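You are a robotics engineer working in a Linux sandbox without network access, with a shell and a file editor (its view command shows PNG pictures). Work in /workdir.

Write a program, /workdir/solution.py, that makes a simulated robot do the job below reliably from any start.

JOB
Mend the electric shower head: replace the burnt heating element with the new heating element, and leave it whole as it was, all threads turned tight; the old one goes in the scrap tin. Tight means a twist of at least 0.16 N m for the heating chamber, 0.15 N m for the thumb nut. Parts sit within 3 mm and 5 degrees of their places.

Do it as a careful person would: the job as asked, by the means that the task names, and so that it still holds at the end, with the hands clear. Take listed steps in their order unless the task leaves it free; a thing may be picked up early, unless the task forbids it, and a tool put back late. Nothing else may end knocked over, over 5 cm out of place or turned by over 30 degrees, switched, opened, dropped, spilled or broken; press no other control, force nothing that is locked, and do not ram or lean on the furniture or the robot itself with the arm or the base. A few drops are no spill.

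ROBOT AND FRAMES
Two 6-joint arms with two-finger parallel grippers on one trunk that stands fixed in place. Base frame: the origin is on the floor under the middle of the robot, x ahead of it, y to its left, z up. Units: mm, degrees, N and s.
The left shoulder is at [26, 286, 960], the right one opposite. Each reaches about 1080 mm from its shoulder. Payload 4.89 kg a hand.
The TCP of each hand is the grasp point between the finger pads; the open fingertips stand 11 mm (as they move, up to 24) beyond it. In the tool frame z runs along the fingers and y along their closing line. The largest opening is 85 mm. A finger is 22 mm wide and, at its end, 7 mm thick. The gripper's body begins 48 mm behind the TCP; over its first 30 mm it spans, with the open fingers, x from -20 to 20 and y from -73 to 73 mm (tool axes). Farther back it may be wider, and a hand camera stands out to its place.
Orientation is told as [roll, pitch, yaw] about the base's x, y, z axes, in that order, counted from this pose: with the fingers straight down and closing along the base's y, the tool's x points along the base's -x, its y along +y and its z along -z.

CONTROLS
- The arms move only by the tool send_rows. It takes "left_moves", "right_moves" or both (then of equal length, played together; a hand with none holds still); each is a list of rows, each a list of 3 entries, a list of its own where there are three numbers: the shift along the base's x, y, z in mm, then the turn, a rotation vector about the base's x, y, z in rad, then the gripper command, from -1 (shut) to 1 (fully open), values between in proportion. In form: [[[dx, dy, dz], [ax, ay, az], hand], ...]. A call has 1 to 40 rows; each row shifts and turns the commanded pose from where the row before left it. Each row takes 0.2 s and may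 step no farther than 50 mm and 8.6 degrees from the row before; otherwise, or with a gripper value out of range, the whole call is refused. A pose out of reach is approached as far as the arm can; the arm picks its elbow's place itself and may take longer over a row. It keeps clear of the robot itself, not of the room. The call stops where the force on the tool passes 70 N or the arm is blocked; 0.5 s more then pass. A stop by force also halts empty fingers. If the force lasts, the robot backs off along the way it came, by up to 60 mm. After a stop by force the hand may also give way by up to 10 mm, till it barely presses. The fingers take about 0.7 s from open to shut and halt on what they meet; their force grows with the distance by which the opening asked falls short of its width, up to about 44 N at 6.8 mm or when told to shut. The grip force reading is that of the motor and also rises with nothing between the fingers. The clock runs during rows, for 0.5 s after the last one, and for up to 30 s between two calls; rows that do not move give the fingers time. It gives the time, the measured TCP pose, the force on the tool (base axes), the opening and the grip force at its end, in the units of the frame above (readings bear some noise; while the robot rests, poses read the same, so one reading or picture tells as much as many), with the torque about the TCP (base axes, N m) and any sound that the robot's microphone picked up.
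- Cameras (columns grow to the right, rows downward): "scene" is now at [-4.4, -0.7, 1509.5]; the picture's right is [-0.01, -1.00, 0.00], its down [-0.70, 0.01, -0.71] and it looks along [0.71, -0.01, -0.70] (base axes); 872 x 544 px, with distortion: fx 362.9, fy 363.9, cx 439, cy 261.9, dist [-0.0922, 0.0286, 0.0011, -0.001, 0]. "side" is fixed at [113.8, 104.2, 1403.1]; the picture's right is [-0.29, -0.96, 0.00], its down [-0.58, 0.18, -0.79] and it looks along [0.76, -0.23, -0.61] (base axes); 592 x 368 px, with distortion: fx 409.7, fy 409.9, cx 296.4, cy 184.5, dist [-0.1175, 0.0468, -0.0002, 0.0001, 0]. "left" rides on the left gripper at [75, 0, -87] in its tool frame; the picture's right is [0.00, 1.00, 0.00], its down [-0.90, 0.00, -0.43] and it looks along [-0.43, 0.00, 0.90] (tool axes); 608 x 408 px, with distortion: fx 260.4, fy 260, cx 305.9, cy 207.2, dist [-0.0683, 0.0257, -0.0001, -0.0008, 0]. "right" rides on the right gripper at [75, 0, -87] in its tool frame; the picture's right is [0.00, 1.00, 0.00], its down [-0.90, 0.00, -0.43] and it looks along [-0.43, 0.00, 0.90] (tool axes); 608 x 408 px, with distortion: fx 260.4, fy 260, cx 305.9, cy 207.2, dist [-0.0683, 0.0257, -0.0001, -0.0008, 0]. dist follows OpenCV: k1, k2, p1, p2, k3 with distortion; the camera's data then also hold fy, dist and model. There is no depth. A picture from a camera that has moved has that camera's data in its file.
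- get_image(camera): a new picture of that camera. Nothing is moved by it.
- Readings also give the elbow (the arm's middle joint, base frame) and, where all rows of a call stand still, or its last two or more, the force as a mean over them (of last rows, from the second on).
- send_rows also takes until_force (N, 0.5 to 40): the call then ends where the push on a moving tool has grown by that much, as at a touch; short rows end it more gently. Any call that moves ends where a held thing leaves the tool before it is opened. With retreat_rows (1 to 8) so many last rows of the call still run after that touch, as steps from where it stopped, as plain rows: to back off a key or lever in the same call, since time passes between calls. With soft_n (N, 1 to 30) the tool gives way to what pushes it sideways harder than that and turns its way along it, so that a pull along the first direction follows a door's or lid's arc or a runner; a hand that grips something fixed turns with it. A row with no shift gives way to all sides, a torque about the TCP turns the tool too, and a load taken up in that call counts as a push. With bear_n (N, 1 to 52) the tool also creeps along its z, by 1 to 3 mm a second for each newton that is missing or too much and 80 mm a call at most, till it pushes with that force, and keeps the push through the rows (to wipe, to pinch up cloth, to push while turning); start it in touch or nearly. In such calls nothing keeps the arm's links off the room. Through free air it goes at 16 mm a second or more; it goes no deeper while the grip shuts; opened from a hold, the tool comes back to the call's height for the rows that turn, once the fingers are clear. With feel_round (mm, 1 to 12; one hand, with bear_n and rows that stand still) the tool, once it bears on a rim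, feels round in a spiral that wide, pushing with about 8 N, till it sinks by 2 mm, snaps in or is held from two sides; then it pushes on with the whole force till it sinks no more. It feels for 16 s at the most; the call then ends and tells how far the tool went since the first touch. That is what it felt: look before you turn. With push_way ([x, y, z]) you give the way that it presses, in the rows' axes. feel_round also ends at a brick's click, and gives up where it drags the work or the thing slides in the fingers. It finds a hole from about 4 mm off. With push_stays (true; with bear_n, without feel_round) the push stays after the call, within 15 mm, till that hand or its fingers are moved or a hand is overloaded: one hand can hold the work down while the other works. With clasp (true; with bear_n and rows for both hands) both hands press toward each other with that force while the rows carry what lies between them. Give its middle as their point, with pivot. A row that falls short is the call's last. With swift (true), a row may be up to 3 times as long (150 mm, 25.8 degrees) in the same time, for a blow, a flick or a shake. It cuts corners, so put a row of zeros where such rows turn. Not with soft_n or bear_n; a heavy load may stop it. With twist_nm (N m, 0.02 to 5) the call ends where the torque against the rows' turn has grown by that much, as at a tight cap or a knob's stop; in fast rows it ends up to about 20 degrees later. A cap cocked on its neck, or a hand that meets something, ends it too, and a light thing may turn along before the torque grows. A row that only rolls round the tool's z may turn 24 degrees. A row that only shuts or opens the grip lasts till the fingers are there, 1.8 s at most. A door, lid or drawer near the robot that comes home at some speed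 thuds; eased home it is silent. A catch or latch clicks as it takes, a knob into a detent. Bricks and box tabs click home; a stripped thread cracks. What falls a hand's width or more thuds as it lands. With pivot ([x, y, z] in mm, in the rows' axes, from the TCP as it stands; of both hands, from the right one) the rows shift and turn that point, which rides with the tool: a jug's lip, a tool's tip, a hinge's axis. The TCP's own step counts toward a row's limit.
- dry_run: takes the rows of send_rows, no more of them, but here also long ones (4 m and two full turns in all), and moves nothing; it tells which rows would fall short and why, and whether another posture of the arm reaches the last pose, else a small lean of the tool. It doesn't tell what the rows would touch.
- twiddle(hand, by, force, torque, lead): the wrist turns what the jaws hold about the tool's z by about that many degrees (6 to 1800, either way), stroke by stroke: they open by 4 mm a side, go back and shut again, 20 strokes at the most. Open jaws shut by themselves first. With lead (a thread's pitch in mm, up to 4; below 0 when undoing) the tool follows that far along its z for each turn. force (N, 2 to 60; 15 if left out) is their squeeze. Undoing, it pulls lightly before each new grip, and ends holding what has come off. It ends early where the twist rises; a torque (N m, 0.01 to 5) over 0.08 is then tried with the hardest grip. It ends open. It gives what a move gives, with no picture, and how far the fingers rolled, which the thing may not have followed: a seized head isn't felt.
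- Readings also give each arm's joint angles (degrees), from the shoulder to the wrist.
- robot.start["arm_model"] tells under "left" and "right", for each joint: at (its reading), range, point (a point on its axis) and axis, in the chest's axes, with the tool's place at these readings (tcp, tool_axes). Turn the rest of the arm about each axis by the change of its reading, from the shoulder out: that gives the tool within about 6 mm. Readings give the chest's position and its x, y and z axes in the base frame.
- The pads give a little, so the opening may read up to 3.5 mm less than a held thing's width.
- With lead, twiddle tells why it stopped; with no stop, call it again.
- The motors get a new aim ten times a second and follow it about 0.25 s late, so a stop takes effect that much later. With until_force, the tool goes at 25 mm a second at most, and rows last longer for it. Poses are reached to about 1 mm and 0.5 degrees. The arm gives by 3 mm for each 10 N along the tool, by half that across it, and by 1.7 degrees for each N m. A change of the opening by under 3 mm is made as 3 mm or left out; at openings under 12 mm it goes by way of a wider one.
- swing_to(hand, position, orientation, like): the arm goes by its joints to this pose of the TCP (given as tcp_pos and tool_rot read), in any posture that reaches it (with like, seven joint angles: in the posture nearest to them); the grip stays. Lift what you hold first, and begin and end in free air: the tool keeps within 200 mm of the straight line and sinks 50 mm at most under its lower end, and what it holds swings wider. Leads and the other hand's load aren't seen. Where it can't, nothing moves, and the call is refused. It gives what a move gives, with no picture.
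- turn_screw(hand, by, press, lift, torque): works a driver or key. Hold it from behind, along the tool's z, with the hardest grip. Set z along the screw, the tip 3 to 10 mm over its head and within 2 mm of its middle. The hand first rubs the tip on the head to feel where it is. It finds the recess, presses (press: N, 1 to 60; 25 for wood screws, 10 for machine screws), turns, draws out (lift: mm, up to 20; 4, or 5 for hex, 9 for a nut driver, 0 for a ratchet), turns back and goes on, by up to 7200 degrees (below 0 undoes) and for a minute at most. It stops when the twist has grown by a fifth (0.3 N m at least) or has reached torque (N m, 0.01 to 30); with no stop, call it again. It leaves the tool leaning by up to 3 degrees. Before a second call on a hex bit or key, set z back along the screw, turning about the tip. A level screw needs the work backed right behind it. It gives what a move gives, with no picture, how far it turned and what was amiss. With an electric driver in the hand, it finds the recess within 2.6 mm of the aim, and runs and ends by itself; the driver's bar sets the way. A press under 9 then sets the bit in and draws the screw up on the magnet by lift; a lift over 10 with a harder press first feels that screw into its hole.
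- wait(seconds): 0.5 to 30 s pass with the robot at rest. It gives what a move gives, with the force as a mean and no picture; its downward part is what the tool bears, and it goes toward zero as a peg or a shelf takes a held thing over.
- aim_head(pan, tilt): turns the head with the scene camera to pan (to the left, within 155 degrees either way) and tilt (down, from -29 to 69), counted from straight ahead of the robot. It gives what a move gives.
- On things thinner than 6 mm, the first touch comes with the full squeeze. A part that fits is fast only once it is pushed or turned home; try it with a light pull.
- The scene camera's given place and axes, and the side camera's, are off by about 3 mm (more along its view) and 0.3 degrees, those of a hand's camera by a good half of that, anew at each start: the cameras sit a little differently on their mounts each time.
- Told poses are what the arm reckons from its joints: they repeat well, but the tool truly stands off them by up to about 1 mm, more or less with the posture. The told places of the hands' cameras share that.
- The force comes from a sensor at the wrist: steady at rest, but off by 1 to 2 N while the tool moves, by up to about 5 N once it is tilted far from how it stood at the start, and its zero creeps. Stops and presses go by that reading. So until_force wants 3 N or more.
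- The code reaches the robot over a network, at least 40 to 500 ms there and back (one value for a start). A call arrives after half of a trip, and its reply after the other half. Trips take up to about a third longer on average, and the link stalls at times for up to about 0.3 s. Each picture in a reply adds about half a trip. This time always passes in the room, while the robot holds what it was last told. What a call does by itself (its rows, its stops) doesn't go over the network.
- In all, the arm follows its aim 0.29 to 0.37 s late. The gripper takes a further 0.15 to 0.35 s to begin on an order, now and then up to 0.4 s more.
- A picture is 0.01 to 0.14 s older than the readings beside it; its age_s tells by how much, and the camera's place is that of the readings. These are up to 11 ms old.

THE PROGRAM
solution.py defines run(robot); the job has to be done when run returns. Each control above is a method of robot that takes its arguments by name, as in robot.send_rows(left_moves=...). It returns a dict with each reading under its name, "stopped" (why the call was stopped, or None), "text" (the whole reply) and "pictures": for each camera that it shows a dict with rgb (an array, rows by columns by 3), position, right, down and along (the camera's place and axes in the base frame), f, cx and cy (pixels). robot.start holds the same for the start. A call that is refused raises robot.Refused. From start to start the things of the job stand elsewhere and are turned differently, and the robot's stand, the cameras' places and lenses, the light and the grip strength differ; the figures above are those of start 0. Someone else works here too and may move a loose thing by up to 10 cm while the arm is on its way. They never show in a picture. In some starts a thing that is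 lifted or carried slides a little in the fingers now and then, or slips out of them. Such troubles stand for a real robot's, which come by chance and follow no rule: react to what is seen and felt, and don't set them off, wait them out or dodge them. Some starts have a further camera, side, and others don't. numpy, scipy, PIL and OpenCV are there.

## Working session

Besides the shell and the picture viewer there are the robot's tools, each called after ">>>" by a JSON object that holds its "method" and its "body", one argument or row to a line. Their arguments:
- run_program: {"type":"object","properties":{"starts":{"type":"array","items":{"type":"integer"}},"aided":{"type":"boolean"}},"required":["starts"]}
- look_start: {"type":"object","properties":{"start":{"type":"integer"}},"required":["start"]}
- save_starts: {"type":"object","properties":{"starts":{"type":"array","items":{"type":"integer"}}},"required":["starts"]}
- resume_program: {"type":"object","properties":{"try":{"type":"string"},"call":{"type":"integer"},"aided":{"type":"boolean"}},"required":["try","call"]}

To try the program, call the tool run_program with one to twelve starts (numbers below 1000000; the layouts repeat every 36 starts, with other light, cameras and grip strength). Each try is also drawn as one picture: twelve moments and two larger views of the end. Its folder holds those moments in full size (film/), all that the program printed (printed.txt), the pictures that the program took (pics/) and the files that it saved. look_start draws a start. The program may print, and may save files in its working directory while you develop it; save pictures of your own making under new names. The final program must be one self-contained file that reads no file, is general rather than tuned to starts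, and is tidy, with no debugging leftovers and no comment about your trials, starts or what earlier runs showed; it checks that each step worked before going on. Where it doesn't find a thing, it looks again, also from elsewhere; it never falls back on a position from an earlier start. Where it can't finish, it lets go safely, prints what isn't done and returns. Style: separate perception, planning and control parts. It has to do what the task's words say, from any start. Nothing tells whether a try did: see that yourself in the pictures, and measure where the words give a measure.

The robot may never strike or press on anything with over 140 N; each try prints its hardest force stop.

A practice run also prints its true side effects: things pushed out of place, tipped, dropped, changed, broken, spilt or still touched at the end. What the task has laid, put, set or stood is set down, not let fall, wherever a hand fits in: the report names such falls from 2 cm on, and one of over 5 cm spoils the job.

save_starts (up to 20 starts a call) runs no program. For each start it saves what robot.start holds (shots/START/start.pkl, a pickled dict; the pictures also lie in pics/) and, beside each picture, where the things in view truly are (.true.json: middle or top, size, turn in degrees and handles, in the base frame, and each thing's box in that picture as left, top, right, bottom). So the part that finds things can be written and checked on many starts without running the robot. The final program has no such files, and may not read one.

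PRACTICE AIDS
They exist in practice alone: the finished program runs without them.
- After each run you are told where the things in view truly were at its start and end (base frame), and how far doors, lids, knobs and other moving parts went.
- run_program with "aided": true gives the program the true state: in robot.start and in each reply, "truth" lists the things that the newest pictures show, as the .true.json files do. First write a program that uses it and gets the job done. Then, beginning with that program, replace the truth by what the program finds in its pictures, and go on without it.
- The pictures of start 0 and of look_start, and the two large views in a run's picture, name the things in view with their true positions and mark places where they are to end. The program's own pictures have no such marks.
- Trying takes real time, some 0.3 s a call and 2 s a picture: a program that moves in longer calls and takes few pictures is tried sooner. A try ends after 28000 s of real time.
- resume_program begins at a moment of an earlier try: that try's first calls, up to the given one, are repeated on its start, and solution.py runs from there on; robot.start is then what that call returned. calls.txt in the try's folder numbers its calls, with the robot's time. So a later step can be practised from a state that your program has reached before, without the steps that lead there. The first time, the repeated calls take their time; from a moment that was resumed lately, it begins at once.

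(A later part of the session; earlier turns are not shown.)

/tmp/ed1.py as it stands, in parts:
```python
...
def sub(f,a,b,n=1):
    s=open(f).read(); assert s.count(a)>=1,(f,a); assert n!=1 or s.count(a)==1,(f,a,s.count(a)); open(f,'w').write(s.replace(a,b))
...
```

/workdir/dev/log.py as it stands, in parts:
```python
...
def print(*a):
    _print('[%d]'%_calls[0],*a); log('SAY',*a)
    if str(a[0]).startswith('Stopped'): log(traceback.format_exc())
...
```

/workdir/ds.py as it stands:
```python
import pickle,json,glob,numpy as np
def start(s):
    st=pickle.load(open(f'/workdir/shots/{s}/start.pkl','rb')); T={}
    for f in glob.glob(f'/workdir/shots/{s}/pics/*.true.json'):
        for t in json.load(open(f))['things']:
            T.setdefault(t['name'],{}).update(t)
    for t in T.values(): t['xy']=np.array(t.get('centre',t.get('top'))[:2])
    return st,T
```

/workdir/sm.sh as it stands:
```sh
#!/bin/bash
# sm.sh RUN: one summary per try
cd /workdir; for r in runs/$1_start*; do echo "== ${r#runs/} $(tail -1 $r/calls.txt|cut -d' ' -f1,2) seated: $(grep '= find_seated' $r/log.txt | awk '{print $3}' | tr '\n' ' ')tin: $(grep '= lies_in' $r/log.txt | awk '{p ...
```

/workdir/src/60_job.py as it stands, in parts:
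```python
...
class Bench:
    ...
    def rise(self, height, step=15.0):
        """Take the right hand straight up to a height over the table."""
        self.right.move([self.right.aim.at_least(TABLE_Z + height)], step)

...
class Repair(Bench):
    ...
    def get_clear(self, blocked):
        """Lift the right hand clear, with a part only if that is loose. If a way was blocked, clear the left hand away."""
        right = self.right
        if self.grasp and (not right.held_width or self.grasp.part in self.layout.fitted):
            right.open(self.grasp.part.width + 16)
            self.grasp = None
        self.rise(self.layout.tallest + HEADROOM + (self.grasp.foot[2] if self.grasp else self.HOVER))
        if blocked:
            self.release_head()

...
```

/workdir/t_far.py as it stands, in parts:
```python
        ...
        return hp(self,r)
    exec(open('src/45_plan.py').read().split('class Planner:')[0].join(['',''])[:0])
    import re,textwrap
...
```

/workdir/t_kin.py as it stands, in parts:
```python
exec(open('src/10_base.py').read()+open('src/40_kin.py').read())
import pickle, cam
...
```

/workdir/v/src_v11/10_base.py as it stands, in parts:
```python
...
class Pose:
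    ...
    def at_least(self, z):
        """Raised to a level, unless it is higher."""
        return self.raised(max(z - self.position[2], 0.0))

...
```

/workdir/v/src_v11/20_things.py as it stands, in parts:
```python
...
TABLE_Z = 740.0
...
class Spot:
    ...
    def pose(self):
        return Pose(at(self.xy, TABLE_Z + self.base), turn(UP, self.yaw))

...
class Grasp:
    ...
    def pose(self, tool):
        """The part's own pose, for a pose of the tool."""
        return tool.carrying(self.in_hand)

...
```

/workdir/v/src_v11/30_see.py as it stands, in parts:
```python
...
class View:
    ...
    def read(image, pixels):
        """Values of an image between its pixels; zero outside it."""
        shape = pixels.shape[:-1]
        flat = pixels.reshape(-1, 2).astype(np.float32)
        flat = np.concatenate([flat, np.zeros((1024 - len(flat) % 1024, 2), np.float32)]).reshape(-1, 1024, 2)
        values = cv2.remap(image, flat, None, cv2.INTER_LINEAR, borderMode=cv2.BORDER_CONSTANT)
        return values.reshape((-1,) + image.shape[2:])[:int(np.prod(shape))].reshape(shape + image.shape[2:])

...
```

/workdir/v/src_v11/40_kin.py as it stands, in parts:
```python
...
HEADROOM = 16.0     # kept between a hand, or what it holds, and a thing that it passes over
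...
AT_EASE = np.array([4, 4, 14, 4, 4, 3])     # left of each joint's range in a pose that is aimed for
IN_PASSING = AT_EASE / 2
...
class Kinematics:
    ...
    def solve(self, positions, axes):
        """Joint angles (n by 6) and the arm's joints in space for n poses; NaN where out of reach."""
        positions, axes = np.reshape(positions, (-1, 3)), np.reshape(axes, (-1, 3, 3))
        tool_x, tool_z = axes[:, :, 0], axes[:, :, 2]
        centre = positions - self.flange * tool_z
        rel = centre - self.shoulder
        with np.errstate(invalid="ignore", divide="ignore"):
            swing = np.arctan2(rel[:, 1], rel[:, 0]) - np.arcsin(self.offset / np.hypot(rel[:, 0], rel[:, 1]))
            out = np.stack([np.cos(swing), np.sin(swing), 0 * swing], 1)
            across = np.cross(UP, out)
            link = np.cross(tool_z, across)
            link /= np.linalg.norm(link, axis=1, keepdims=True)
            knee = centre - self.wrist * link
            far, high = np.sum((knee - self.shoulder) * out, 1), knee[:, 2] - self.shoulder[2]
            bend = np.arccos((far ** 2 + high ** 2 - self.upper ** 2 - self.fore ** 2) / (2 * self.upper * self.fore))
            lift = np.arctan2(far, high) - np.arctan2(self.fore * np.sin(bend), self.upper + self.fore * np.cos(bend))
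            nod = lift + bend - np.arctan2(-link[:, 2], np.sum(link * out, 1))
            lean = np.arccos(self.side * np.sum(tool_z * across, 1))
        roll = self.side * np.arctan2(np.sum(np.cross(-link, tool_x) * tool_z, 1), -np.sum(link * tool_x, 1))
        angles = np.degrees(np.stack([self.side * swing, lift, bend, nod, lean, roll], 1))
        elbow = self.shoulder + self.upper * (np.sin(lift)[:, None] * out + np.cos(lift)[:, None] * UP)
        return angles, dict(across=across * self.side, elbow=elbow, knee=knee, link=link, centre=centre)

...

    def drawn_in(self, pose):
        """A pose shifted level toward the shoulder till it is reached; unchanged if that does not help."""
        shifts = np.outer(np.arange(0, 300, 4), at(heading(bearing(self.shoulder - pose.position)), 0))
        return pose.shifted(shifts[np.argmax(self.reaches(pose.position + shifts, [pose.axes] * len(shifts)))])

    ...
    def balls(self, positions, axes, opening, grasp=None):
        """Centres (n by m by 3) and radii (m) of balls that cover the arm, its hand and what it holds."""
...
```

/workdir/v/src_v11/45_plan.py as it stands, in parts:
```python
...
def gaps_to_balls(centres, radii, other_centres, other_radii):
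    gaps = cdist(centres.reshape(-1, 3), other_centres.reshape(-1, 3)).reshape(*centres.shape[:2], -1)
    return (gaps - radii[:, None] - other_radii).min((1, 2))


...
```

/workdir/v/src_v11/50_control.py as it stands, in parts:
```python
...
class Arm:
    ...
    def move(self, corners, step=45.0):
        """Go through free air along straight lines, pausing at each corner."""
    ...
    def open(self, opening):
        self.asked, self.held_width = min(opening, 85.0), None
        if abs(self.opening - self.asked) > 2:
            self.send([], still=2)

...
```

```bash
cd /workdir && cat runs/040_start602/printed.txt | cut -c1-250; head -12 runs/040_start602/log.txt | cut -c1-330; grep -n "shift_head" runs/040_start602/log.txt | cut -c1-200 | tail -30
```

```text
[3] Setback: the right hand was stopped on its way.
solution.py:1292: RuntimeWarning: All-NaN slice encountered
  return np.nanmin(gaps_to_balls(centres, radii, *self.right.balls())) > 20
[19] DROP 105 180 d004 r 106 z 34 tilt 13
[35] Setback: the spray face was not where it had been.
[50] Setback: the spray face was not where it had been.
[93] DROP 92 150 d022 r 77 z 49 tilt 38
[119] Setback: the spray face was not where it had been.
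[133] Setback: the spray face was not where it had been.
[162] DROP 80 210 d041 r 64 z 54 tilt 55
[174] FAILED the spray face is nowhere to be seen
1 246 face:over_head R n1 d[0.9,-0.3,1.1] g0 > p[817.1,-65.5,934.0] y-74 F[-0.1,-0.7,-1.9] T0.01 w28.5
  2 PIC d001 right face:over_head | HELD foot [-0.4,-0.3,62.0] tilt 0 spin 41
    = find_held foot[-0.5,0.0,61.8] (0.0s)
    = find_near Spot(821.1,-66.2,148.9) true spray face [817.0,-66.0] -33.0 (0.1s)
3 247 face: R n3 d[94.1,-54.2,-0.7] g0 > p[906.3,-117.8,934.1] y-74 F[-0.4,-0.7,-0.7] T0.00 w28.5
      ODD {'right hand out of reach, approached as far as the arm can': 'row 3 (row 3: joint 3 at its end (1 is at the shoulder); short by 5.0 mm and 0.0 degrees)'}
SAY Setback: the right hand was stopped on its way.
4 249 face:get_clear/release_head L n2 g40 > p[737.2,-16.2,776.7] y-32 F[0.3,-0.1,1.0] T-0.01 w40.3
5 251 face:get_clear/release_head R n5 d[-85.2,51.6,3.7] g0 > p[821.1,-66.7,937.0] y-74 F[0.6,-0.2,-1.0] T0.01 w28.5
6 254 face:get_clear/release_head L n10 d[-56.5,35.6,120.3] g40 > p[680.9,20.0,896.6] y-32 F[0.6,-0.3,1.6] T-0.02 w40.3
7 257 face:get_clear/release_head/go_left L n14 d[-230.7,400.5,183.0] w[15,47,29] g40 > p[450.6,419.9,1079.7] y0 F[0.1,0.0,0.1] T-0.01 w40.3
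8 260 face:over_head R n6 d[0.2,0.4,-4.0] w[0,0,-47] g0 > p[821.2,-65.4,932.9] y-121 F[0.7,0.0,-1.1] T0.02 w28.5
54:38 318 face:pick_up/over_part/shift_head_from/shift_head R n6 d[-6.8,-105.6,118.0] w[-1,15,18] g53 > p[907.8,-235.3,960.1] y12 F[1.0,-0.7,-0.2] T0.03 w52.8
55:39 322 face:pick_up/over_part/shift_head_from/shift_head/near_pipe L n14 d[235.0,-403.4,-177.9] w[-14,-43,-29] g40 > p[684.9,15.5,901.9] y-32 F[0.4,-0.1,1.3] T-0.02 w40.3
56:40 329 face:pick_up/over_part/shift_head_from/shift_head/close_on_pipe L n28 d[52.9,-33.4,-124.7] g40 unti=12.0 > p[738.6,-18.5,776.2] y-32 F[0.5,-0.3,1.5] T0.01 w40.3
57:41 330 face:pick_up/over_part/shift_head_from/shift_head/close_on_pipe L n2 g0 > p[738.5,-18.5,776.3] y-32 F[0.3,-0.4,1.5] T0.04 w20.8
58:42 334 face:pick_up/over_part/shift_head_from/shift_head L n12 d[-37.9,24.2,0.0] g0 > p[700.2,5.5,776.2] y-32 F[1.1,0.2,1.4] T0.08 w20.8
59:43 336 face:pick_up/over_part/shift_head_from/shift_head/release_head L n2 g40 > p[700.3,5.6,776.1] y-32 F[0.2,-0.5,1.1] T0.03 w40.3
60:44 339 face:pick_up/over_part/shift_head_from/shift_head/release_head L n10 d[-53.0,33.0,124.8] g40 > p[646.9,39.1,901.0] y-32 F[0.7,-0.6,0.9] T0.01 w40.3
61:45 342 face:pick_up/over_part/shift_head_from/shift_head/release_head/go_left L n13 d[-197.7,381.3,179.0] w[13,43,29] g40 > p[448.7,420.1,1081.1] y-0 F[-0.1,-0.1,0.0] T-0.01 w40.3
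62:46 343 face:pick_up/over_part/shift_head_from/shift_head/release_head/go_left L n1 d[1.3,-0.1,-1.1] g40 > p[450.8,419.5,1079.1] y-0 F[0.2,-0.2,-0.1] T0.01 w40.3
164:122 491 face:pick_up/over_part/shift_head_from/shift_head R n15 d[83.2,-132.9,120.0] w[0,0,-95] g53 > p[907.6,-235.5,959.6] y12 F[-0.1,0.3,-0.4] T0.01 w53.1
165:123 495 face:pick_up/over_part/shift_head_from/shift_head/near_pipe L n13 d[216.4,-392.2,-161.1] w[-8,-28,-31] g40 > p[666.0,28.1,918.9] y-32 F[0.4,0.1,0.6] T-0.02 w40.3
166:124 502 face:pick_up/over_part/shift_head_from/shift_head/close_on_pipe L n30 d[35.7,-22.5,-139.5] g40 unti=12.0 > p[702.5,4.9,781.0] y-32 F[0.3,-0.1,0.8] T0.00 w40.3
167:125 503 face:pick_up/over_part/shift_head_from/shift_head/close_on_pipe L n2 g0 > p[702.5,5.0,781.0] y-32 F[0.3,-0.3,0.7] T0.01 w20.8
168:126 508 face:pick_up/over_part/shift_head_from/shift_head L n15 d[-27.6,50.6,0.0] g0 > p[675.6,54.6,780.9] y-32 F[0.5,-0.9,0.8] T-0.01 w20.8
169:127 509 face:pick_up/over_part/shift_head_from/shift_head/release_head L n2 g40 > p[675.6,54.6,780.9] y-32 F[0.5,-0.4,0.5] T0.00 w40.0
170:128 512 face:pick_up/over_part/shift_head_from/shift_head/release_head L n10 d[-35.6,22.4,139.5] g40 > p[639.6,77.4,921.1] y-32 F[0.4,-0.2,0.4] T-0.01 w40.0
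171:129 515 face:pick_up/over_part/shift_head_from/shift_head/release_head/go_left L n12 d[-189.3,342.1,159.5] w[8,28,31] g40 > p[449.5,419.3,1080.4] y-0 F[0.1,-0.2,-0.2] T-0.02 w40.0
220:165 581 face:locate/seek_part/seek/shift_head_from/shift_head R n8 d[102.5,-226.3,0.0] w[0,0,-17] g45 > p[907.7,-234.5,960.8] y13 F[0.2,0.0,-0.8] T0.00 w44.5
221:166 584 face:locate/seek_part/seek/shift_head_from/shift_head L n9 d[-30.0,-13.7,0.0] g0 > p[641.6,38.8,777.6] y-56 F[0.3,0.6,1.7] T0.16 w20.8
222:167 586 face:locate/seek_part/seek/shift_head_from/shift_head/release_head L n2 g40 > p[641.5,38.8,777.5] y-57 F[-0.1,-0.5,0.8] T0.07 w40.3
223:168 589 face:locate/seek_part/seek/shift_head_from/shift_head/release_head L n10 d[-68.7,-0.0,118.2] g40 > p[572.3,38.7,895.7] y-57 F[-0.3,-0.2,0.6] T0.04 w40.3
224:169 592 face:locate/seek_part/seek/shift_head_from/shift_head/release_head/go_left L n12 d[-122.1,381.7,183.8] w[-18,50,39] g40 > p[450.3,419.9,1079.9] y-0 F[0.2,0.1,-0.1] T-0.02 w40.3
```

```bash
cd /workdir && python3 -c "
import ds,numpy as np
s=ds.start(0)[0]; print(np.array(s['arm_model']['right']['range'])); print(np.array(s['arm_model']['left']['range']))"; cat /tmp/ed1.py; cat lib.py | head -20
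```

```text
[[-170.  170.]
 [ -95.  112.]
 [   0.    0.]
 [   2.  164.]
 [ -66.  273.]
 [-170.  170.]
 [-175.  175.]]
[[-170.  170.]
 [ -95.  112.]
 [   0.    0.]
 [   2.  164.]
 [ -66.  273.]
 [-170.  170.]
 [-175.  175.]]
import re
def sub(f,a,b,n=1):
    s=open(f).read(); assert s.count(a)>=1,(f,a); assert n!=1 or s.count(a)==1,(f,a,s.count(a)); open(f,'w').write(s.replace(a,b))
def between(f,a,b,new):
    s=open(f).read(); i=s.index(a); j=s.index(b,i); open(f,'w').write(s[:i]+new+s[j:])
import glob
exec(''.join(open(f).read() for f in sorted(glob.glob('/workdir/src/*.py'))))
```

```bash
cd /workdir && cp -r src v/src_v12 && cat > /tmp/e.py <<'E'
exec(open('/tmp/ed1.py').read())
sub('src/40_kin.py','''            bend = np.arccos((far ** 2 + high ** 2 - self.upper ** 2 - self.fore ** 2) / (2 * self.upper * self.fore))
''','''            stretch = (far ** 2 + high ** 2 - self.upper ** 2 - self.fore ** 2) / (2 * self.upper * self.fore)
            bend = np.arccos(np.clip(stretch, -1, 1))
''')
sub('src/40_kin.py','''"""Joint angles (n by 6) and the arm's joints in space for n poses; NaN where out of reach."""''','''"""Joint angles (n by 6) and the arm's joints in space for n poses. Toward one too far off, the arm is straight."""''')
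sub('src/45_plan.py','return np.nanmin(gaps_to_balls(centres, radii, *self.right.balls())) > 20','return gaps_to_balls(centres, radii, *self.right.balls()).min() > 20')
sub('src/60_job.py','''        self.rise(self.layout.tallest + HEADROOM + (self.grasp.foot[2] if self.grasp else self.HOVER))
        if blocked:''','''        clear = right.aim.at_least(TABLE_Z + self.layout.tallest + HEADROOM + (self.grasp.foot[2] if self.grasp else self.HOVER))
        right.move([right.model.drawn_in(clear, IN_PASSING)], 15.0)
        if blocked:''')
sub('src/40_kin.py','''    def drawn_in(self, pose):''','''    def drawn_in(self, pose, spare=AT_EASE):''')
sub('src/40_kin.py','''[pose.axes] * len(shifts)))])''','''[pose.axes] * len(shifts), spare))])''')
E
python3 /tmp/e.py && ./mk.sh log && (nohup sh -c './fz.sh 3000 3100 25 0 g0 > /tmp/fz0.out; ./fz.sh 3100 3250 7 2 g2 > /tmp/fz2.out; ./fz.sh 3300 3400 25 5 g5 > /tmp/fz5.out' > /dev/null 2>&1 &)
```

```text
2228 solution.py
```

>>> {"method": "run_program", "body": {
  "starts": [612,613,614,615,616,617,618,619,620,621,622,623]
}}

```text
start 612: the program ran to its end; ended at 800 s after 404 calls; force stops 0; side effects: none; picture: runs/041_start612/film.png
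truly, at the start (base frame, mm): shower body middle [801.0, -66.0, 765.0], turned -20.0 degrees; spray face middle [816.0, -72.0, 814.0], turned -20.0 degrees; seal ring middle [816.0, -72.0, 842.0], turned -20.0 degrees; new heating element middle [588.0, 112.0, 775.0], turned -54.0 degrees; thumb nut middle [816.0, -72.0, 853.0], turned -20.0 degrees; scrap tin top [987.0, -240.0, 744.0], turned -42.0 degrees; spares block middle [588.0, 112.0, 750.0], turned -54.0 degrees; woven napkin middle [570.0, 460.0, 768.0], its own corners [[625.0, 475.0, 765.0], [527.0, 453.0, 740.0], [583.0, 377.0, 740.0], [668.0, 491.0, 740.0]], 23% lying open
truly, at the end (base frame, mm): shower body middle [800.0, -68.0, 765.0], turned -21.0 degrees; spray face middle [816.0, -75.0, 814.0], turned -31.0 degrees; seal ring middle [815.0, -75.0, 842.0], turned -41.0 degrees; new heating element middle [816.0, -74.0, 780.0], turned -20.0 degrees; heating chamber middle [816.0, -74.0, 804.0], turned -78.0 degrees; thumb nut middle [816.0, -74.0, 853.0], turned 106.0 degrees; burnt heating element middle [960.0, -224.0, 757.0], turned -42.0 degrees; scrap tin top [987.0, -240.0, 744.0], turned -42.0 degrees; leaflet middle [973.0, 134.0, 873.0], turned -51.0 degrees; scrap tin middle [987.0, -240.0, 756.0], turned -42.0 degrees; woven napkin middle [570.0, 460.0, 768.0], its own corners [[625.0, 475.0, 765.0], [527.0, 453.0, 740.0], [583.0, 377.0, 740.0], [668.0, 491.0, 740.0]], 23% lying open; spares block middle [588.0, 111.0, 750.0], turned -55.0 degrees

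start 613: the program ran to its end; ended at 757 s after 371 calls; force stops 0; side effects: none; picture: runs/041_start613/film.png
truly, at the start (base frame, mm): shower body middle [652.0, -88.0, 765.0], turned 8.0 degrees; spray face middle [668.0, -86.0, 814.0], turned 8.0 degrees; seal ring middle [668.0, -86.0, 842.0], turned 8.0 degrees; new heating element middle [618.0, 138.0, 775.0], turned -52.0 degrees; thumb nut middle [668.0, -86.0, 853.0], turned 8.0 degrees; scrap tin top [990.0, -245.0, 744.0], turned -53.0 degrees; spares block middle [618.0, 138.0, 750.0], turned -52.0 degrees; woven napkin middle [570.0, 460.0, 768.0], its own corners [[625.0, 475.0, 765.0], [527.0, 453.0, 740.0], [583.0, 377.0, 740.0], [668.0, 491.0, 740.0]], 23% lying open
truly, at the end (base frame, mm): shower body middle [653.0, -89.0, 765.0], turned 8.0 degrees; spray face middle [669.0, -86.0, 814.0], turned 1.0 degrees; seal ring middle [669.0, -87.0, 842.0], turned -3.0 degrees; new heating element middle [669.0, -87.0, 780.0], turned 6.0 degrees; heating chamber middle [669.0, -87.0, 804.0], turned 22.0 degrees; thumb nut middle [669.0, -87.0, 853.0], turned -52.0 degrees; burnt heating element middle [980.0, -248.0, 757.0], turned -53.0 degrees; scrap tin top [990.0, -245.0, 744.0], turned -53.0 degrees; spares block middle [618.0, 138.0, 750.0], turned -52.0 degrees; woven napkin middle [570.0, 460.0, 768.0], its own corners [[625.0, 475.0, 765.0], [527.0, 453.0, 740.0], [583.0, 377.0, 740.0], [668.0, 491.0, 740.0]], 23% lying open; leaflet middle [984.0, 160.0, 873.0], turned -27.0 degrees; scrap tin middle [990.0, -245.0, 756.0], turned -53.0 degrees

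start 614: the program ran to its end; ended at 787 s after 393 calls; force stops 0; side effects: none; picture: runs/041_start614/film.png
truly, at the start (base frame, mm): shower body middle [835.0, -119.0, 765.0], turned -113.0 degrees; spray face middle [828.0, -134.0, 814.0], turned -113.0 degrees; seal ring middle [828.0, -134.0, 842.0], turned -113.0 degrees; new heating element middle [655.0, 90.0, 775.0], turned -64.0 degrees; thumb nut middle [828.0, -134.0, 853.0], turned -113.0 degrees; scrap tin top [1018.0, -255.0, 744.0], turned -67.0 degrees; spares block middle [655.0, 90.0, 750.0], turned -64.0 degrees; woven napkin middle [605.0, 425.0, 768.0], its own corners [[661.0, 440.0, 765.0], [562.0, 417.0, 740.0], [618.0, 342.0, 740.0], [703.0, 456.0, 740.0]], 23% lying open
truly, at the end (base frame, mm): shower body middle [821.0, -120.0, 765.0], turned -114.0 degrees; spray face middle [814.0, -134.0, 814.0], turned -124.0 degrees; seal ring middle [814.0, -134.0, 842.0], turned -139.0 degrees; new heating element middle [814.0, -135.0, 780.0], turned -115.0 degrees; heating chamber middle [814.0, -135.0, 804.0], turned 4.0 degrees; thumb nut middle [814.0, -135.0, 853.0], turned 9.0 degrees; burnt heating element middle [1016.0, -242.0, 757.0], turned 96.0 degrees; scrap tin top [1018.0, -255.0, 744.0], turned -67.0 degrees; scrap tin middle [1018.0, -255.0, 756.0], turned -67.0 degrees; leaflet middle [1005.0, 100.0, 873.0], turned -50.0 degrees; woven napkin middle [605.0, 425.0, 768.0], its own corners [[661.0, 440.0, 765.0], [562.0, 417.0, 740.0], [618.0, 342.0, 740.0], [703.0, 456.0, 740.0]], 23% lying open; spares block middle [655.0, 90.0, 750.0], turned -64.0 degrees

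start 615: the program ran to its end; ended at 862 s after 390 calls; force stops 0; side effects: none; picture: runs/041_start615/film.png
truly, at the start (base frame, mm): shower body middle [524.0, -545.0, 765.0], turned -33.0 degrees; spray face middle [537.0, -554.0, 814.0], turned -33.0 degrees; seal ring middle [537.0, -554.0, 842.0], turned -33.0 degrees; new heating element middle [555.0, -237.0, 775.0], turned -107.0 degrees; thumb nut middle [537.0, -554.0, 853.0], turned -33.0 degrees; scrap tin top [590.0, -760.0, 744.0], turned -94.0 degrees; scrap tin middle [590.0, -760.0, 756.0], turned -94.0 degrees; spares block middle [555.0, -237.0, 750.0], turned -107.0 degrees
truly, at the end (base frame, mm): shower body middle [524.0, -544.0, 765.0], turned -34.0 degrees; spray face middle [537.0, -553.0, 814.0], turned -44.0 degrees; seal ring middle [537.0, -553.0, 842.0], turned -53.0 degrees; new heating element middle [537.0, -553.0, 780.0], turned -34.0 degrees; heating chamber middle [537.0, -553.0, 804.0], turned -115.0 degrees; thumb nut middle [537.0, -553.0, 853.0], turned 96.0 degrees; burnt heating element middle [594.0, -742.0, 756.0], turned 67.0 degrees; scrap tin top [590.0, -760.0, 744.0], turned -94.0 degrees; scrap tin middle [590.0, -760.0, 756.0], turned -94.0 degrees; leaflet middle [855.0, -507.0, 873.0], turned -87.0 degrees; spares block middle [555.0, -237.0, 750.0], turned -107.0 degrees

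start 616: the program ran to its end; ended at 816 s after 385 calls; force stops 0; side effects: none; picture: runs/041_start616/film.png
truly, at the start (base frame, mm): shower body middle [799.0, -221.0, 765.0], turned -8.0 degrees; spray face middle [815.0, -224.0, 814.0], turned -8.0 degrees; seal ring middle [815.0, -224.0, 842.0], turned -8.0 degrees; new heating element middle [635.0, 5.0, 775.0], turned -59.0 degrees; thumb nut middle [815.0, -224.0, 853.0], turned -8.0 degrees; scrap tin top [1047.0, -321.0, 744.0], turned -44.0 degrees; spares block middle [635.0, 5.0, 750.0], turned -59.0 degrees; woven napkin middle [605.0, 354.0, 768.0], its own corners [[661.0, 369.0, 765.0], [562.0, 347.0, 740.0], [618.0, 271.0, 740.0], [703.0, 385.0, 740.0]], 23% lying open
truly, at the end (base frame, mm): shower body middle [799.0, -220.0, 765.0], turned -9.0 degrees; spray face middle [816.0, -222.0, 814.0], turned -17.0 degrees; seal ring middle [815.0, -222.0, 842.0], turned -26.0 degrees; new heating element middle [816.0, -222.0, 780.0], turned -10.0 degrees; heating chamber middle [816.0, -222.0, 804.0], turned -9.0 degrees; thumb nut middle [816.0, -222.0, 853.0], turned -154.0 degrees; burnt heating element middle [1006.0, -300.0, 756.0], turned 139.0 degrees; scrap tin top [1047.0, -321.0, 744.0], turned -44.0 degrees; scrap tin middle [1047.0, -321.0, 756.0], turned -44.0 degrees; woven napkin middle [605.0, 354.0, 768.0], its own corners [[661.0, 369.0, 765.0], [562.0, 347.0, 740.0], [618.0, 271.0, 740.0], [703.0, 385.0, 740.0]], 23% lying open; leaflet middle [1017.0, 43.0, 873.0], turned -41.0 degrees; spares block middle [635.0, 6.0, 750.0], turned -59.0 degrees

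start 617: the program ran to its end; ended at 753 s after 370 calls; force stops 0; side effects: none; picture: runs/041_start617/film.png
truly, at the start (base frame, mm): shower body middle [767.0, -66.0, 765.0], turned -83.0 degrees; spray face middle [769.0, -82.0, 814.0], turned -83.0 degrees; seal ring middle [769.0, -82.0, 842.0], turned -83.0 degrees; new heating element middle [648.0, 136.0, 775.0], turned -56.0 degrees; thumb nut middle [769.0, -82.0, 853.0], turned -83.0 degrees; scrap tin top [1016.0, -200.0, 744.0], turned -20.0 degrees; spares block middle [648.0, 136.0, 750.0], turned -56.0 degrees; woven napkin middle [605.0, 496.0, 768.0], its own corners [[661.0, 510.0, 765.0], [562.0, 488.0, 740.0], [618.0, 413.0, 740.0], [703.0, 526.0, 740.0]], 23% lying open
truly, at the end (base frame, mm): shower body middle [769.0, -66.0, 765.0], turned -84.0 degrees; spray face middle [771.0, -82.0, 814.0], turned -92.0 degrees; seal ring middle [771.0, -83.0, 842.0], turned -99.0 degrees; new heating element middle [771.0, -83.0, 780.0], turned -83.0 degrees; heating chamber middle [771.0, -83.0, 804.0], turned -18.0 degrees; thumb nut middle [771.0, -83.0, 853.0], turned -123.0 degrees; burnt heating element middle [986.0, -197.0, 757.0], turned -20.0 degrees; scrap tin top [1016.0, -200.0, 744.0], turned -20.0 degrees; spares block middle [648.0, 136.0, 750.0], turned -56.0 degrees; scrap tin middle [1016.0, -200.0, 756.0], turned -20.0 degrees; woven napkin middle [605.0, 496.0, 768.0], its own corners [[661.0, 510.0, 765.0], [562.0, 488.0, 740.0], [618.0, 413.0, 740.0], [703.0, 526.0, 740.0]], 23% lying open; leaflet middle [1021.0, 181.0, 873.0], turned -58.0 degrees

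start 618: the program ran to its end; ended at 971 s after 435 calls; force stops 0; side effects: none; picture: runs/041_start618/film.png
truly, at the start (base frame, mm): shower body middle [757.0, -24.0, 765.0], turned 24.0 degrees; spray face middle [772.0, -17.0, 814.0], turned 24.0 degrees; new heating element middle [623.0, 121.0, 775.0], turned -63.0 degrees; thumb nut middle [772.0, -17.0, 853.0], turned 24.0 degrees; scrap tin top [989.0, -231.0, 744.0], turned -66.0 degrees; spares block middle [623.0, 121.0, 750.0], turned -63.0 degrees; woven napkin middle [570.0, 460.0, 768.0], its own corners [[625.0, 475.0, 765.0], [527.0, 453.0, 740.0], [583.0, 377.0, 740.0], [668.0, 491.0, 740.0]], 23% lying open
truly, at the end (base frame, mm): shower body middle [756.0, -24.0, 765.0], turned 24.0 degrees; spray face middle [770.0, -18.0, 814.0], turned 18.0 degrees; seal ring middle [770.0, -18.0, 842.0], turned -143.0 degrees; new heating element middle [771.0, -18.0, 780.0], turned -156.0 degrees; heating chamber middle [771.0, -18.0, 804.0], turned 157.0 degrees; thumb nut middle [771.0, -18.0, 853.0], turned 152.0 degrees; burnt heating element middle [973.0, -200.0, 757.0], turned -72.0 degrees; scrap tin top [989.0, -231.0, 744.0], turned -65.0 degrees; spares block middle [623.0, 121.0, 750.0], turned -63.0 degrees; leaflet middle [993.0, 155.0, 873.0], turned -50.0 degrees; woven napkin middle [570.0, 460.0, 768.0], its own corners [[625.0, 475.0, 765.0], [527.0, 453.0, 740.0], [583.0, 377.0, 740.0], [668.0, 491.0, 740.0]], 23% lying open; scrap tin middle [989.0, -231.0, 756.0], turned -65.0 degrees
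[162] Setback: what the right hand held has slipped out.
[310] Setback: the seal ring was not where it had been.

start 619: the program ran to its end; ended at 754 s after 373 calls; force stops 0; side effects: none; picture: runs/041_start619/film.png
truly, at the start (base frame, mm): shower body middle [841.0, -91.0, 765.0], turned -37.0 degrees; spray face middle [855.0, -101.0, 814.0], turned -37.0 degrees; seal ring middle [855.0, -101.0, 842.0], turned -37.0 degrees; new heating element middle [633.0, 120.0, 775.0], turned -43.0 degrees; thumb nut middle [855.0, -101.0, 853.0], turned -37.0 degrees; scrap tin top [1020.0, -236.0, 744.0], turned -61.0 degrees; spares block middle [633.0, 120.0, 750.0], turned -43.0 degrees; woven napkin middle [570.0, 460.0, 768.0], its own corners [[625.0, 475.0, 765.0], [527.0, 453.0, 740.0], [583.0, 377.0, 740.0], [668.0, 491.0, 740.0]], 23% lying open
truly, at the end (base frame, mm): shower body middle [842.0, -90.0, 765.0], turned -38.0 degrees; spray face middle [854.0, -100.0, 814.0], turned -47.0 degrees; seal ring middle [854.0, -100.0, 842.0], turned -43.0 degrees; new heating element middle [854.0, -100.0, 780.0], turned -38.0 degrees; heating chamber middle [854.0, -100.0, 804.0], turned 23.0 degrees; thumb nut middle [854.0, -100.0, 853.0], turned 84.0 degrees; burnt heating element middle [1007.0, -211.0, 757.0], turned -66.0 degrees; scrap tin top [1020.0, -237.0, 744.0], turned -61.0 degrees; leaflet middle [983.0, 113.0, 873.0], turned -43.0 degrees; scrap tin middle [1020.0, -237.0, 756.0], turned -61.0 degrees; woven napkin middle [570.0, 460.0, 768.0], its own corners [[625.0, 475.0, 765.0], [527.0, 453.0, 740.0], [583.0, 377.0, 740.0], [668.0, 491.0, 740.0]], 23% lying open; spares block middle [633.0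, 119.0, 750.0], turned -43.0 degrees

start 620: the program ran to its end; ended at 865 s after 440 calls; force stops 0; side effects: none; picture: runs/041_start620/film.png
truly, at the start (base frame, mm): shower body middle [682.0, -105.0, 765.0], turned -104.0 degrees; spray face middle [678.0, -121.0, 814.0], turned -104.0 degrees; seal ring middle [678.0, -121.0, 842.0], turned -104.0 degrees; new heating element middle [625.0, 110.0, 775.0], turned -51.0 degrees; thumb nut middle [678.0, -121.0, 853.0], turned -104.0 degrees; scrap tin top [1011.0, -229.0, 744.0], turned -29.0 degrees; spares block middle [625.0, 110.0, 750.0], turned -51.0 degrees; woven napkin middle [570.0, 460.0, 768.0], its own corners [[625.0, 475.0, 765.0], [527.0, 453.0, 740.0], [583.0, 377.0, 740.0], [668.0, 491.0, 740.0]], 23% lying open
truly, at the end (base frame, mm): shower body middle [679.0, -105.0, 765.0], turned -104.0 degrees; spray face middle [675.0, -120.0, 814.0], turned -111.0 degrees; seal ring middle [674.0, -121.0, 842.0], turned -115.0 degrees; new heating element middle [675.0, -121.0, 780.0], turned -103.0 degrees; heating chamber middle [675.0, -121.0, 804.0], turned -27.0 degrees; thumb nut middle [675.0, -121.0, 853.0], turned 34.0 degrees; burnt heating element middle [1007.0, -233.0, 757.0], turned 145.0 degrees; scrap tin top [1011.0, -229.0, 744.0], turned -29.0 degrees; spares block middle [624.0, 110.0, 750.0], turned -51.0 degrees; woven napkin middle [570.0, 460.0, 768.0], its own corners [[625.0, 475.0, 765.0], [527.0, 453.0, 740.0], [583.0, 377.0, 740.0], [668.0, 491.0, 740.0]], 23% lying open; scrap tin middle [1011.0, -229.0, 756.0], turned -29.0 degrees; leaflet middle [993.0, 129.0, 873.0], turned -46.0 degrees

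start 621: the program ran to its end; ended at 866 s after 381 calls; force stops 0; side effects: none; picture: runs/041_start621/film.png
truly, at the start (base frame, mm): shower body middle [746.0, -14.0, 765.0], turned -50.0 degrees; spray face middle [757.0, -26.0, 814.0], turned -50.0 degrees; new heating element middle [626.0, 198.0, 775.0], turned -27.0 degrees; thumb nut middle [757.0, -26.0, 853.0], turned -50.0 degrees; scrap tin top [1012.0, -142.0, 744.0], turned -78.0 degrees; spares block middle [626.0, 198.0, 750.0], turned -27.0 degrees
truly, at the end (base frame, mm): shower body middle [745.0, -15.0, 765.0], turned -51.0 degrees; spray face middle [756.0, -28.0, 814.0], turned -61.0 degrees; new heating element middle [755.0, -28.0, 780.0], turned -51.0 degrees; heating chamber middle [755.0, -28.0, 804.0], turned -93.0 degrees; thumb nut middle [755.0, -28.0, 853.0], turned 79.0 degrees; burnt heating element middle [1000.0, -147.0, 757.0], turned -94.0 degrees; scrap tin top [1011.0, -142.0, 744.0], turned -78.0 degrees; spares block middle [626.0, 198.0, 750.0], turned -27.0 degrees; scrap tin middle [1011.0, -142.0, 756.0], turned -78.0 degrees; woven napkin middle [570.0, 531.0, 768.0], its own corners [[625.0, 546.0, 765.0], [527.0, 523.0, 740.0], [583.0, 448.0, 740.0], [668.0, 562.0, 740.0]], 23% lying open; leaflet middle [986.0, 222.0, 873.0], turned -45.0 degrees

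start 622: the program ran to its end; ended at 802 s after 374 calls; force stops 0; side effects: none; picture: runs/041_start622/film.png
truly, at the start (base frame, mm): shower body middle [744.0, -82.0, 765.0], turned -1.0 degrees; spray face middle [760.0, -82.0, 814.0], turned -1.0 degrees; seal ring middle [760.0, -82.0, 842.0], turned -1.0 degrees; new heating element middle [655.0, 77.0, 775.0], turned -29.0 degrees; thumb nut middle [760.0, -82.0, 853.0], turned -1.0 degrees; scrap tin top [1023.0, -250.0, 744.0], turned -31.0 degrees; woven napkin middle [605.0, 425.0, 768.0], its own corners [[661.0, 440.0, 765.0], [562.0, 417.0, 740.0], [618.0, 342.0, 740.0], [703.0, 456.0, 740.0]], 23% lying open; spares block middle [655.0, 77.0, 750.0], turned -29.0 degrees; leaflet middle [1032.0, 107.0, 873.0], turned -42.0 degrees
truly, at the end (base frame, mm): shower body middle [744.0, -83.0, 765.0], turned -1.0 degrees; spray face middle [760.0, -84.0, 814.0], turned -10.0 degrees; seal ring middle [761.0, -84.0, 842.0], turned -13.0 degrees; new heating element middle [760.0, -84.0, 780.0], turned 0.0 degrees; heating chamber middle [760.0, -84.0, 804.0], turned -5.0 degrees; thumb nut middle [760.0, -84.0, 853.0], turned 110.0 degrees; burnt heating element middle [1012.0, -259.0, 757.0], turned -25.0 degrees; scrap tin top [1023.0, -251.0, 744.0], turned -31.0 degrees; spares block middle [655.0, 77.0, 750.0], turned -29.0 degrees; woven napkin middle [605.0, 425.0, 768.0], its own corners [[661.0, 440.0, 765.0], [562.0, 417.0, 740.0], [618.0, 342.0, 740.0], [703.0, 456.0, 740.0]], 23% lying open; leaflet middle [1032.0, 107.0, 873.0], turned -42.0 degrees; scrap tin middle [1023.0, -251.0, 756.0], turned -31.0 degrees

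start 623: the program ran to its end; ended at 771 s after 404 calls; force stops 0; side effects: none; picture: runs/041_start623/film.png
truly, at the start (base frame, mm): shower body middle [785.0, -100.0, 765.0], turned -23.0 degrees; spray face middle [800.0, -107.0, 814.0], turned -23.0 degrees; seal ring middle [800.0, -107.0, 842.0], turned -23.0 degrees; new heating element middle [619.0, 100.0, 775.0], turned -56.0 degrees; thumb nut middle [800.0, -107.0, 853.0], turned -23.0 degrees; scrap tin top [1001.0, -241.0, 744.0], turned -52.0 degrees; spares block middle [619.0, 100.0, 750.0], turned -56.0 degrees; woven napkin middle [570.0, 460.0, 768.0], its own corners [[625.0, 475.0, 765.0], [527.0, 453.0, 740.0], [583.0, 377.0, 740.0], [668.0, 491.0, 740.0]], 23% lying open
truly, at the end (base frame, mm): shower body middle [784.0, -101.0, 765.0], turned -25.0 degrees; spray face middle [799.0, -107.0, 814.0], turned -38.0 degrees; seal ring middle [799.0, -108.0, 842.0], turned -38.0 degrees; new heating element middle [799.0, -108.0, 780.0], turned -22.0 degrees; heating chamber middle [799.0, -108.0, 804.0], turned -47.0 degrees; thumb nut middle [799.0, -108.0, 853.0], turned -148.0 degrees; burnt heating element middle [978.0, -222.0, 757.0], turned -56.0 degrees; scrap tin top [1000.0, -241.0, 744.0], turned -52.0 degrees; scrap tin middle [1000.0, -241.0, 756.0], turned -52.0 degrees; woven napkin middle [570.0, 460.0, 768.0], its own corners [[625.0, 475.0, 765.0], [527.0, 453.0, 740.0], [583.0, 377.0, 740.0], [668.0, 491.0, 740.0]], 23% lying open; leaflet middle [1008.0, 136.0, 873.0], turned -44.0 degrees; spares block middle [619.0, 100.0, 750.0], turned -56.0 degrees
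```

```bash
cd /workdir; ./sm.sh 041; cat t_tight.py; cat /tmp/fz0.out /tmp/fz2.out /tmp/fz5.out | cut -c1-250 | grep -v "^warn"
```

```text
== 041_start612 404 800.3 seated: -0.3 -0.4 0.2 0.0 -0.8 0.3 tin: T None:  wind 2 pecks 6 nut T0.25 n40; chamber T0.29 n5;  pop,snap, 0say 0stop
== 041_start613 371 756.8 seated: 0.5 0.1 1.5 0.2 -0.8 0.1 tin: T None:  wind 4 pecks 6 nut T0.32 n10; chamber T0.29 n6;  pop,snap, 0say 0stop
== 041_start614 393 787.0 seated: 0.1 0.6 1.0 0.7 0.7 0.3 tin: T None:  wind 0 pecks 9 nut T0.31 n14; chamber T0.27 n4;  pop,snap, 0say 0stop
== 041_start615 390 861.5 seated: 0.8 0.2 1.4 0.7 0.6 0.9 tin: T None:  wind 0 pecks 6 nut T0.25 n27; chamber T0.30 n5;  pop,snap, 0say 0stop
== 041_start616 385 815.9 seated: 0.7 -0.4 0.9 0.6 0.8 0.7 tin: T None:  wind 0 pecks 6 nut T0.34 n16; chamber T0.28 n5;  pop,snap, 0say 0stop
== 041_start617 370 753.4 seated: 1.7 -0.3 0.7 -1.0 -0.5 -1.3 tin: T None:  wind 0 pecks 6 nut T0.29 n10; chamber T0.29 n5;  pop,snap, 0say 0stop
== 041_start618 435 970.7 seated: 0.4 -0.6 0.8 0.4 0.8 0.7 tin: T None: near, wind 0 pecks 9 nut T0.29 n15; chamber T0.29 n6;  pop,snap, 2say 1stop
== 041_start619 373 754.3 seated: 1.7 0.0 0.9 0.4 0.7 -2.8 tin: T None:  wind 0 pecks 7 nut T0.39 n8; chamber T0.27 n5;  pop,snap, 0say 0stop
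== 041_start620 440 865.4 seated: 0.6 0.6 1.6 0.3 1.4 0.8 tin: T None:  wind 0 pecks 11 nut T0.31 n54; chamber T0.30 n5;  pop,snap, 0say 0stop
== 041_start621 381 865.8 seated: 0.7 -0.5 0.9 0.2 0.3 -1.1 tin: T None:  wind 0 pecks 9 nut T0.28 n13; chamber T0.26 n4;  pop,snap, 0say 0stop
== 041_start622 374 802.1 seated: 0.7 -0.0 0.5 -0.0 -0.5 1.8 tin: T None: head, wind 2 pecks 6 nut T0.28 n17; chamber T0.28 n5;  pop,snap, 0say 0stop
== 041_start623 404 770.9 seated: 0.5 -0.1 1.5 0.3 0.5 0.6 tin: T None:  wind 0 pecks 6 nut T0.29 n40; chamber T0.31 n5;  pop,snap, 0say 0stop
import glob,re,numpy as np,pickle
S={'nut':[],'chamber':[]}
for f in sorted(glob.glob('runs/0[23]*/log.txt')):
    z=0; cur=None
    for l in open(f):
        m=re.search(r' T(-?[0-9.]+) w',l)
        if not m: continue
        if 'regrip R n3 g' in l: z=float(m.group(1))
        if '/tighten R' in l:
            p=l.split()[2].split(':')[0]
            if cur is None: cur=[]; S[p].append((f.split('/')[1],cur))
            cur.append(round(float(m.group(1))-z,2))
        elif 'tighten' not in l: cur=None
pickle.dump(S,open('v/tight.pkl','wb'))
for p in S:
    res=[]; sl=[]
    for n,c in S[p]:
        if len(c)>=6:
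            k=np.polyfit(range(len(c)),c,1); r=np.array(c)-np.polyval(k,range(len(c))); res.append(r.std(ddof=2)); sl.append((k[0],np.polyval(k,len(c)-1),n,c))
    print(p,len(S[p]),'len',np.percentile([len(c) for n,c in S[p]],[0,10,50,90,100]))
    if res:
        print(' noise',np.percentile(res,[10,50,90,100]).round(3),'slope',np.percentile([s[0] for s in sl],[0,10,50,90,100]).round(3))
        for s in sorted(sl,key=lambda s:s[1])[:12]: print('  %.3f %.3f'%s[:2],s[2],s[3])
for n,c in S['chamber'][::6]: print(n,c)
     94 ok         6 warn cat: /tmp/fz5.out: No such file or directory
```

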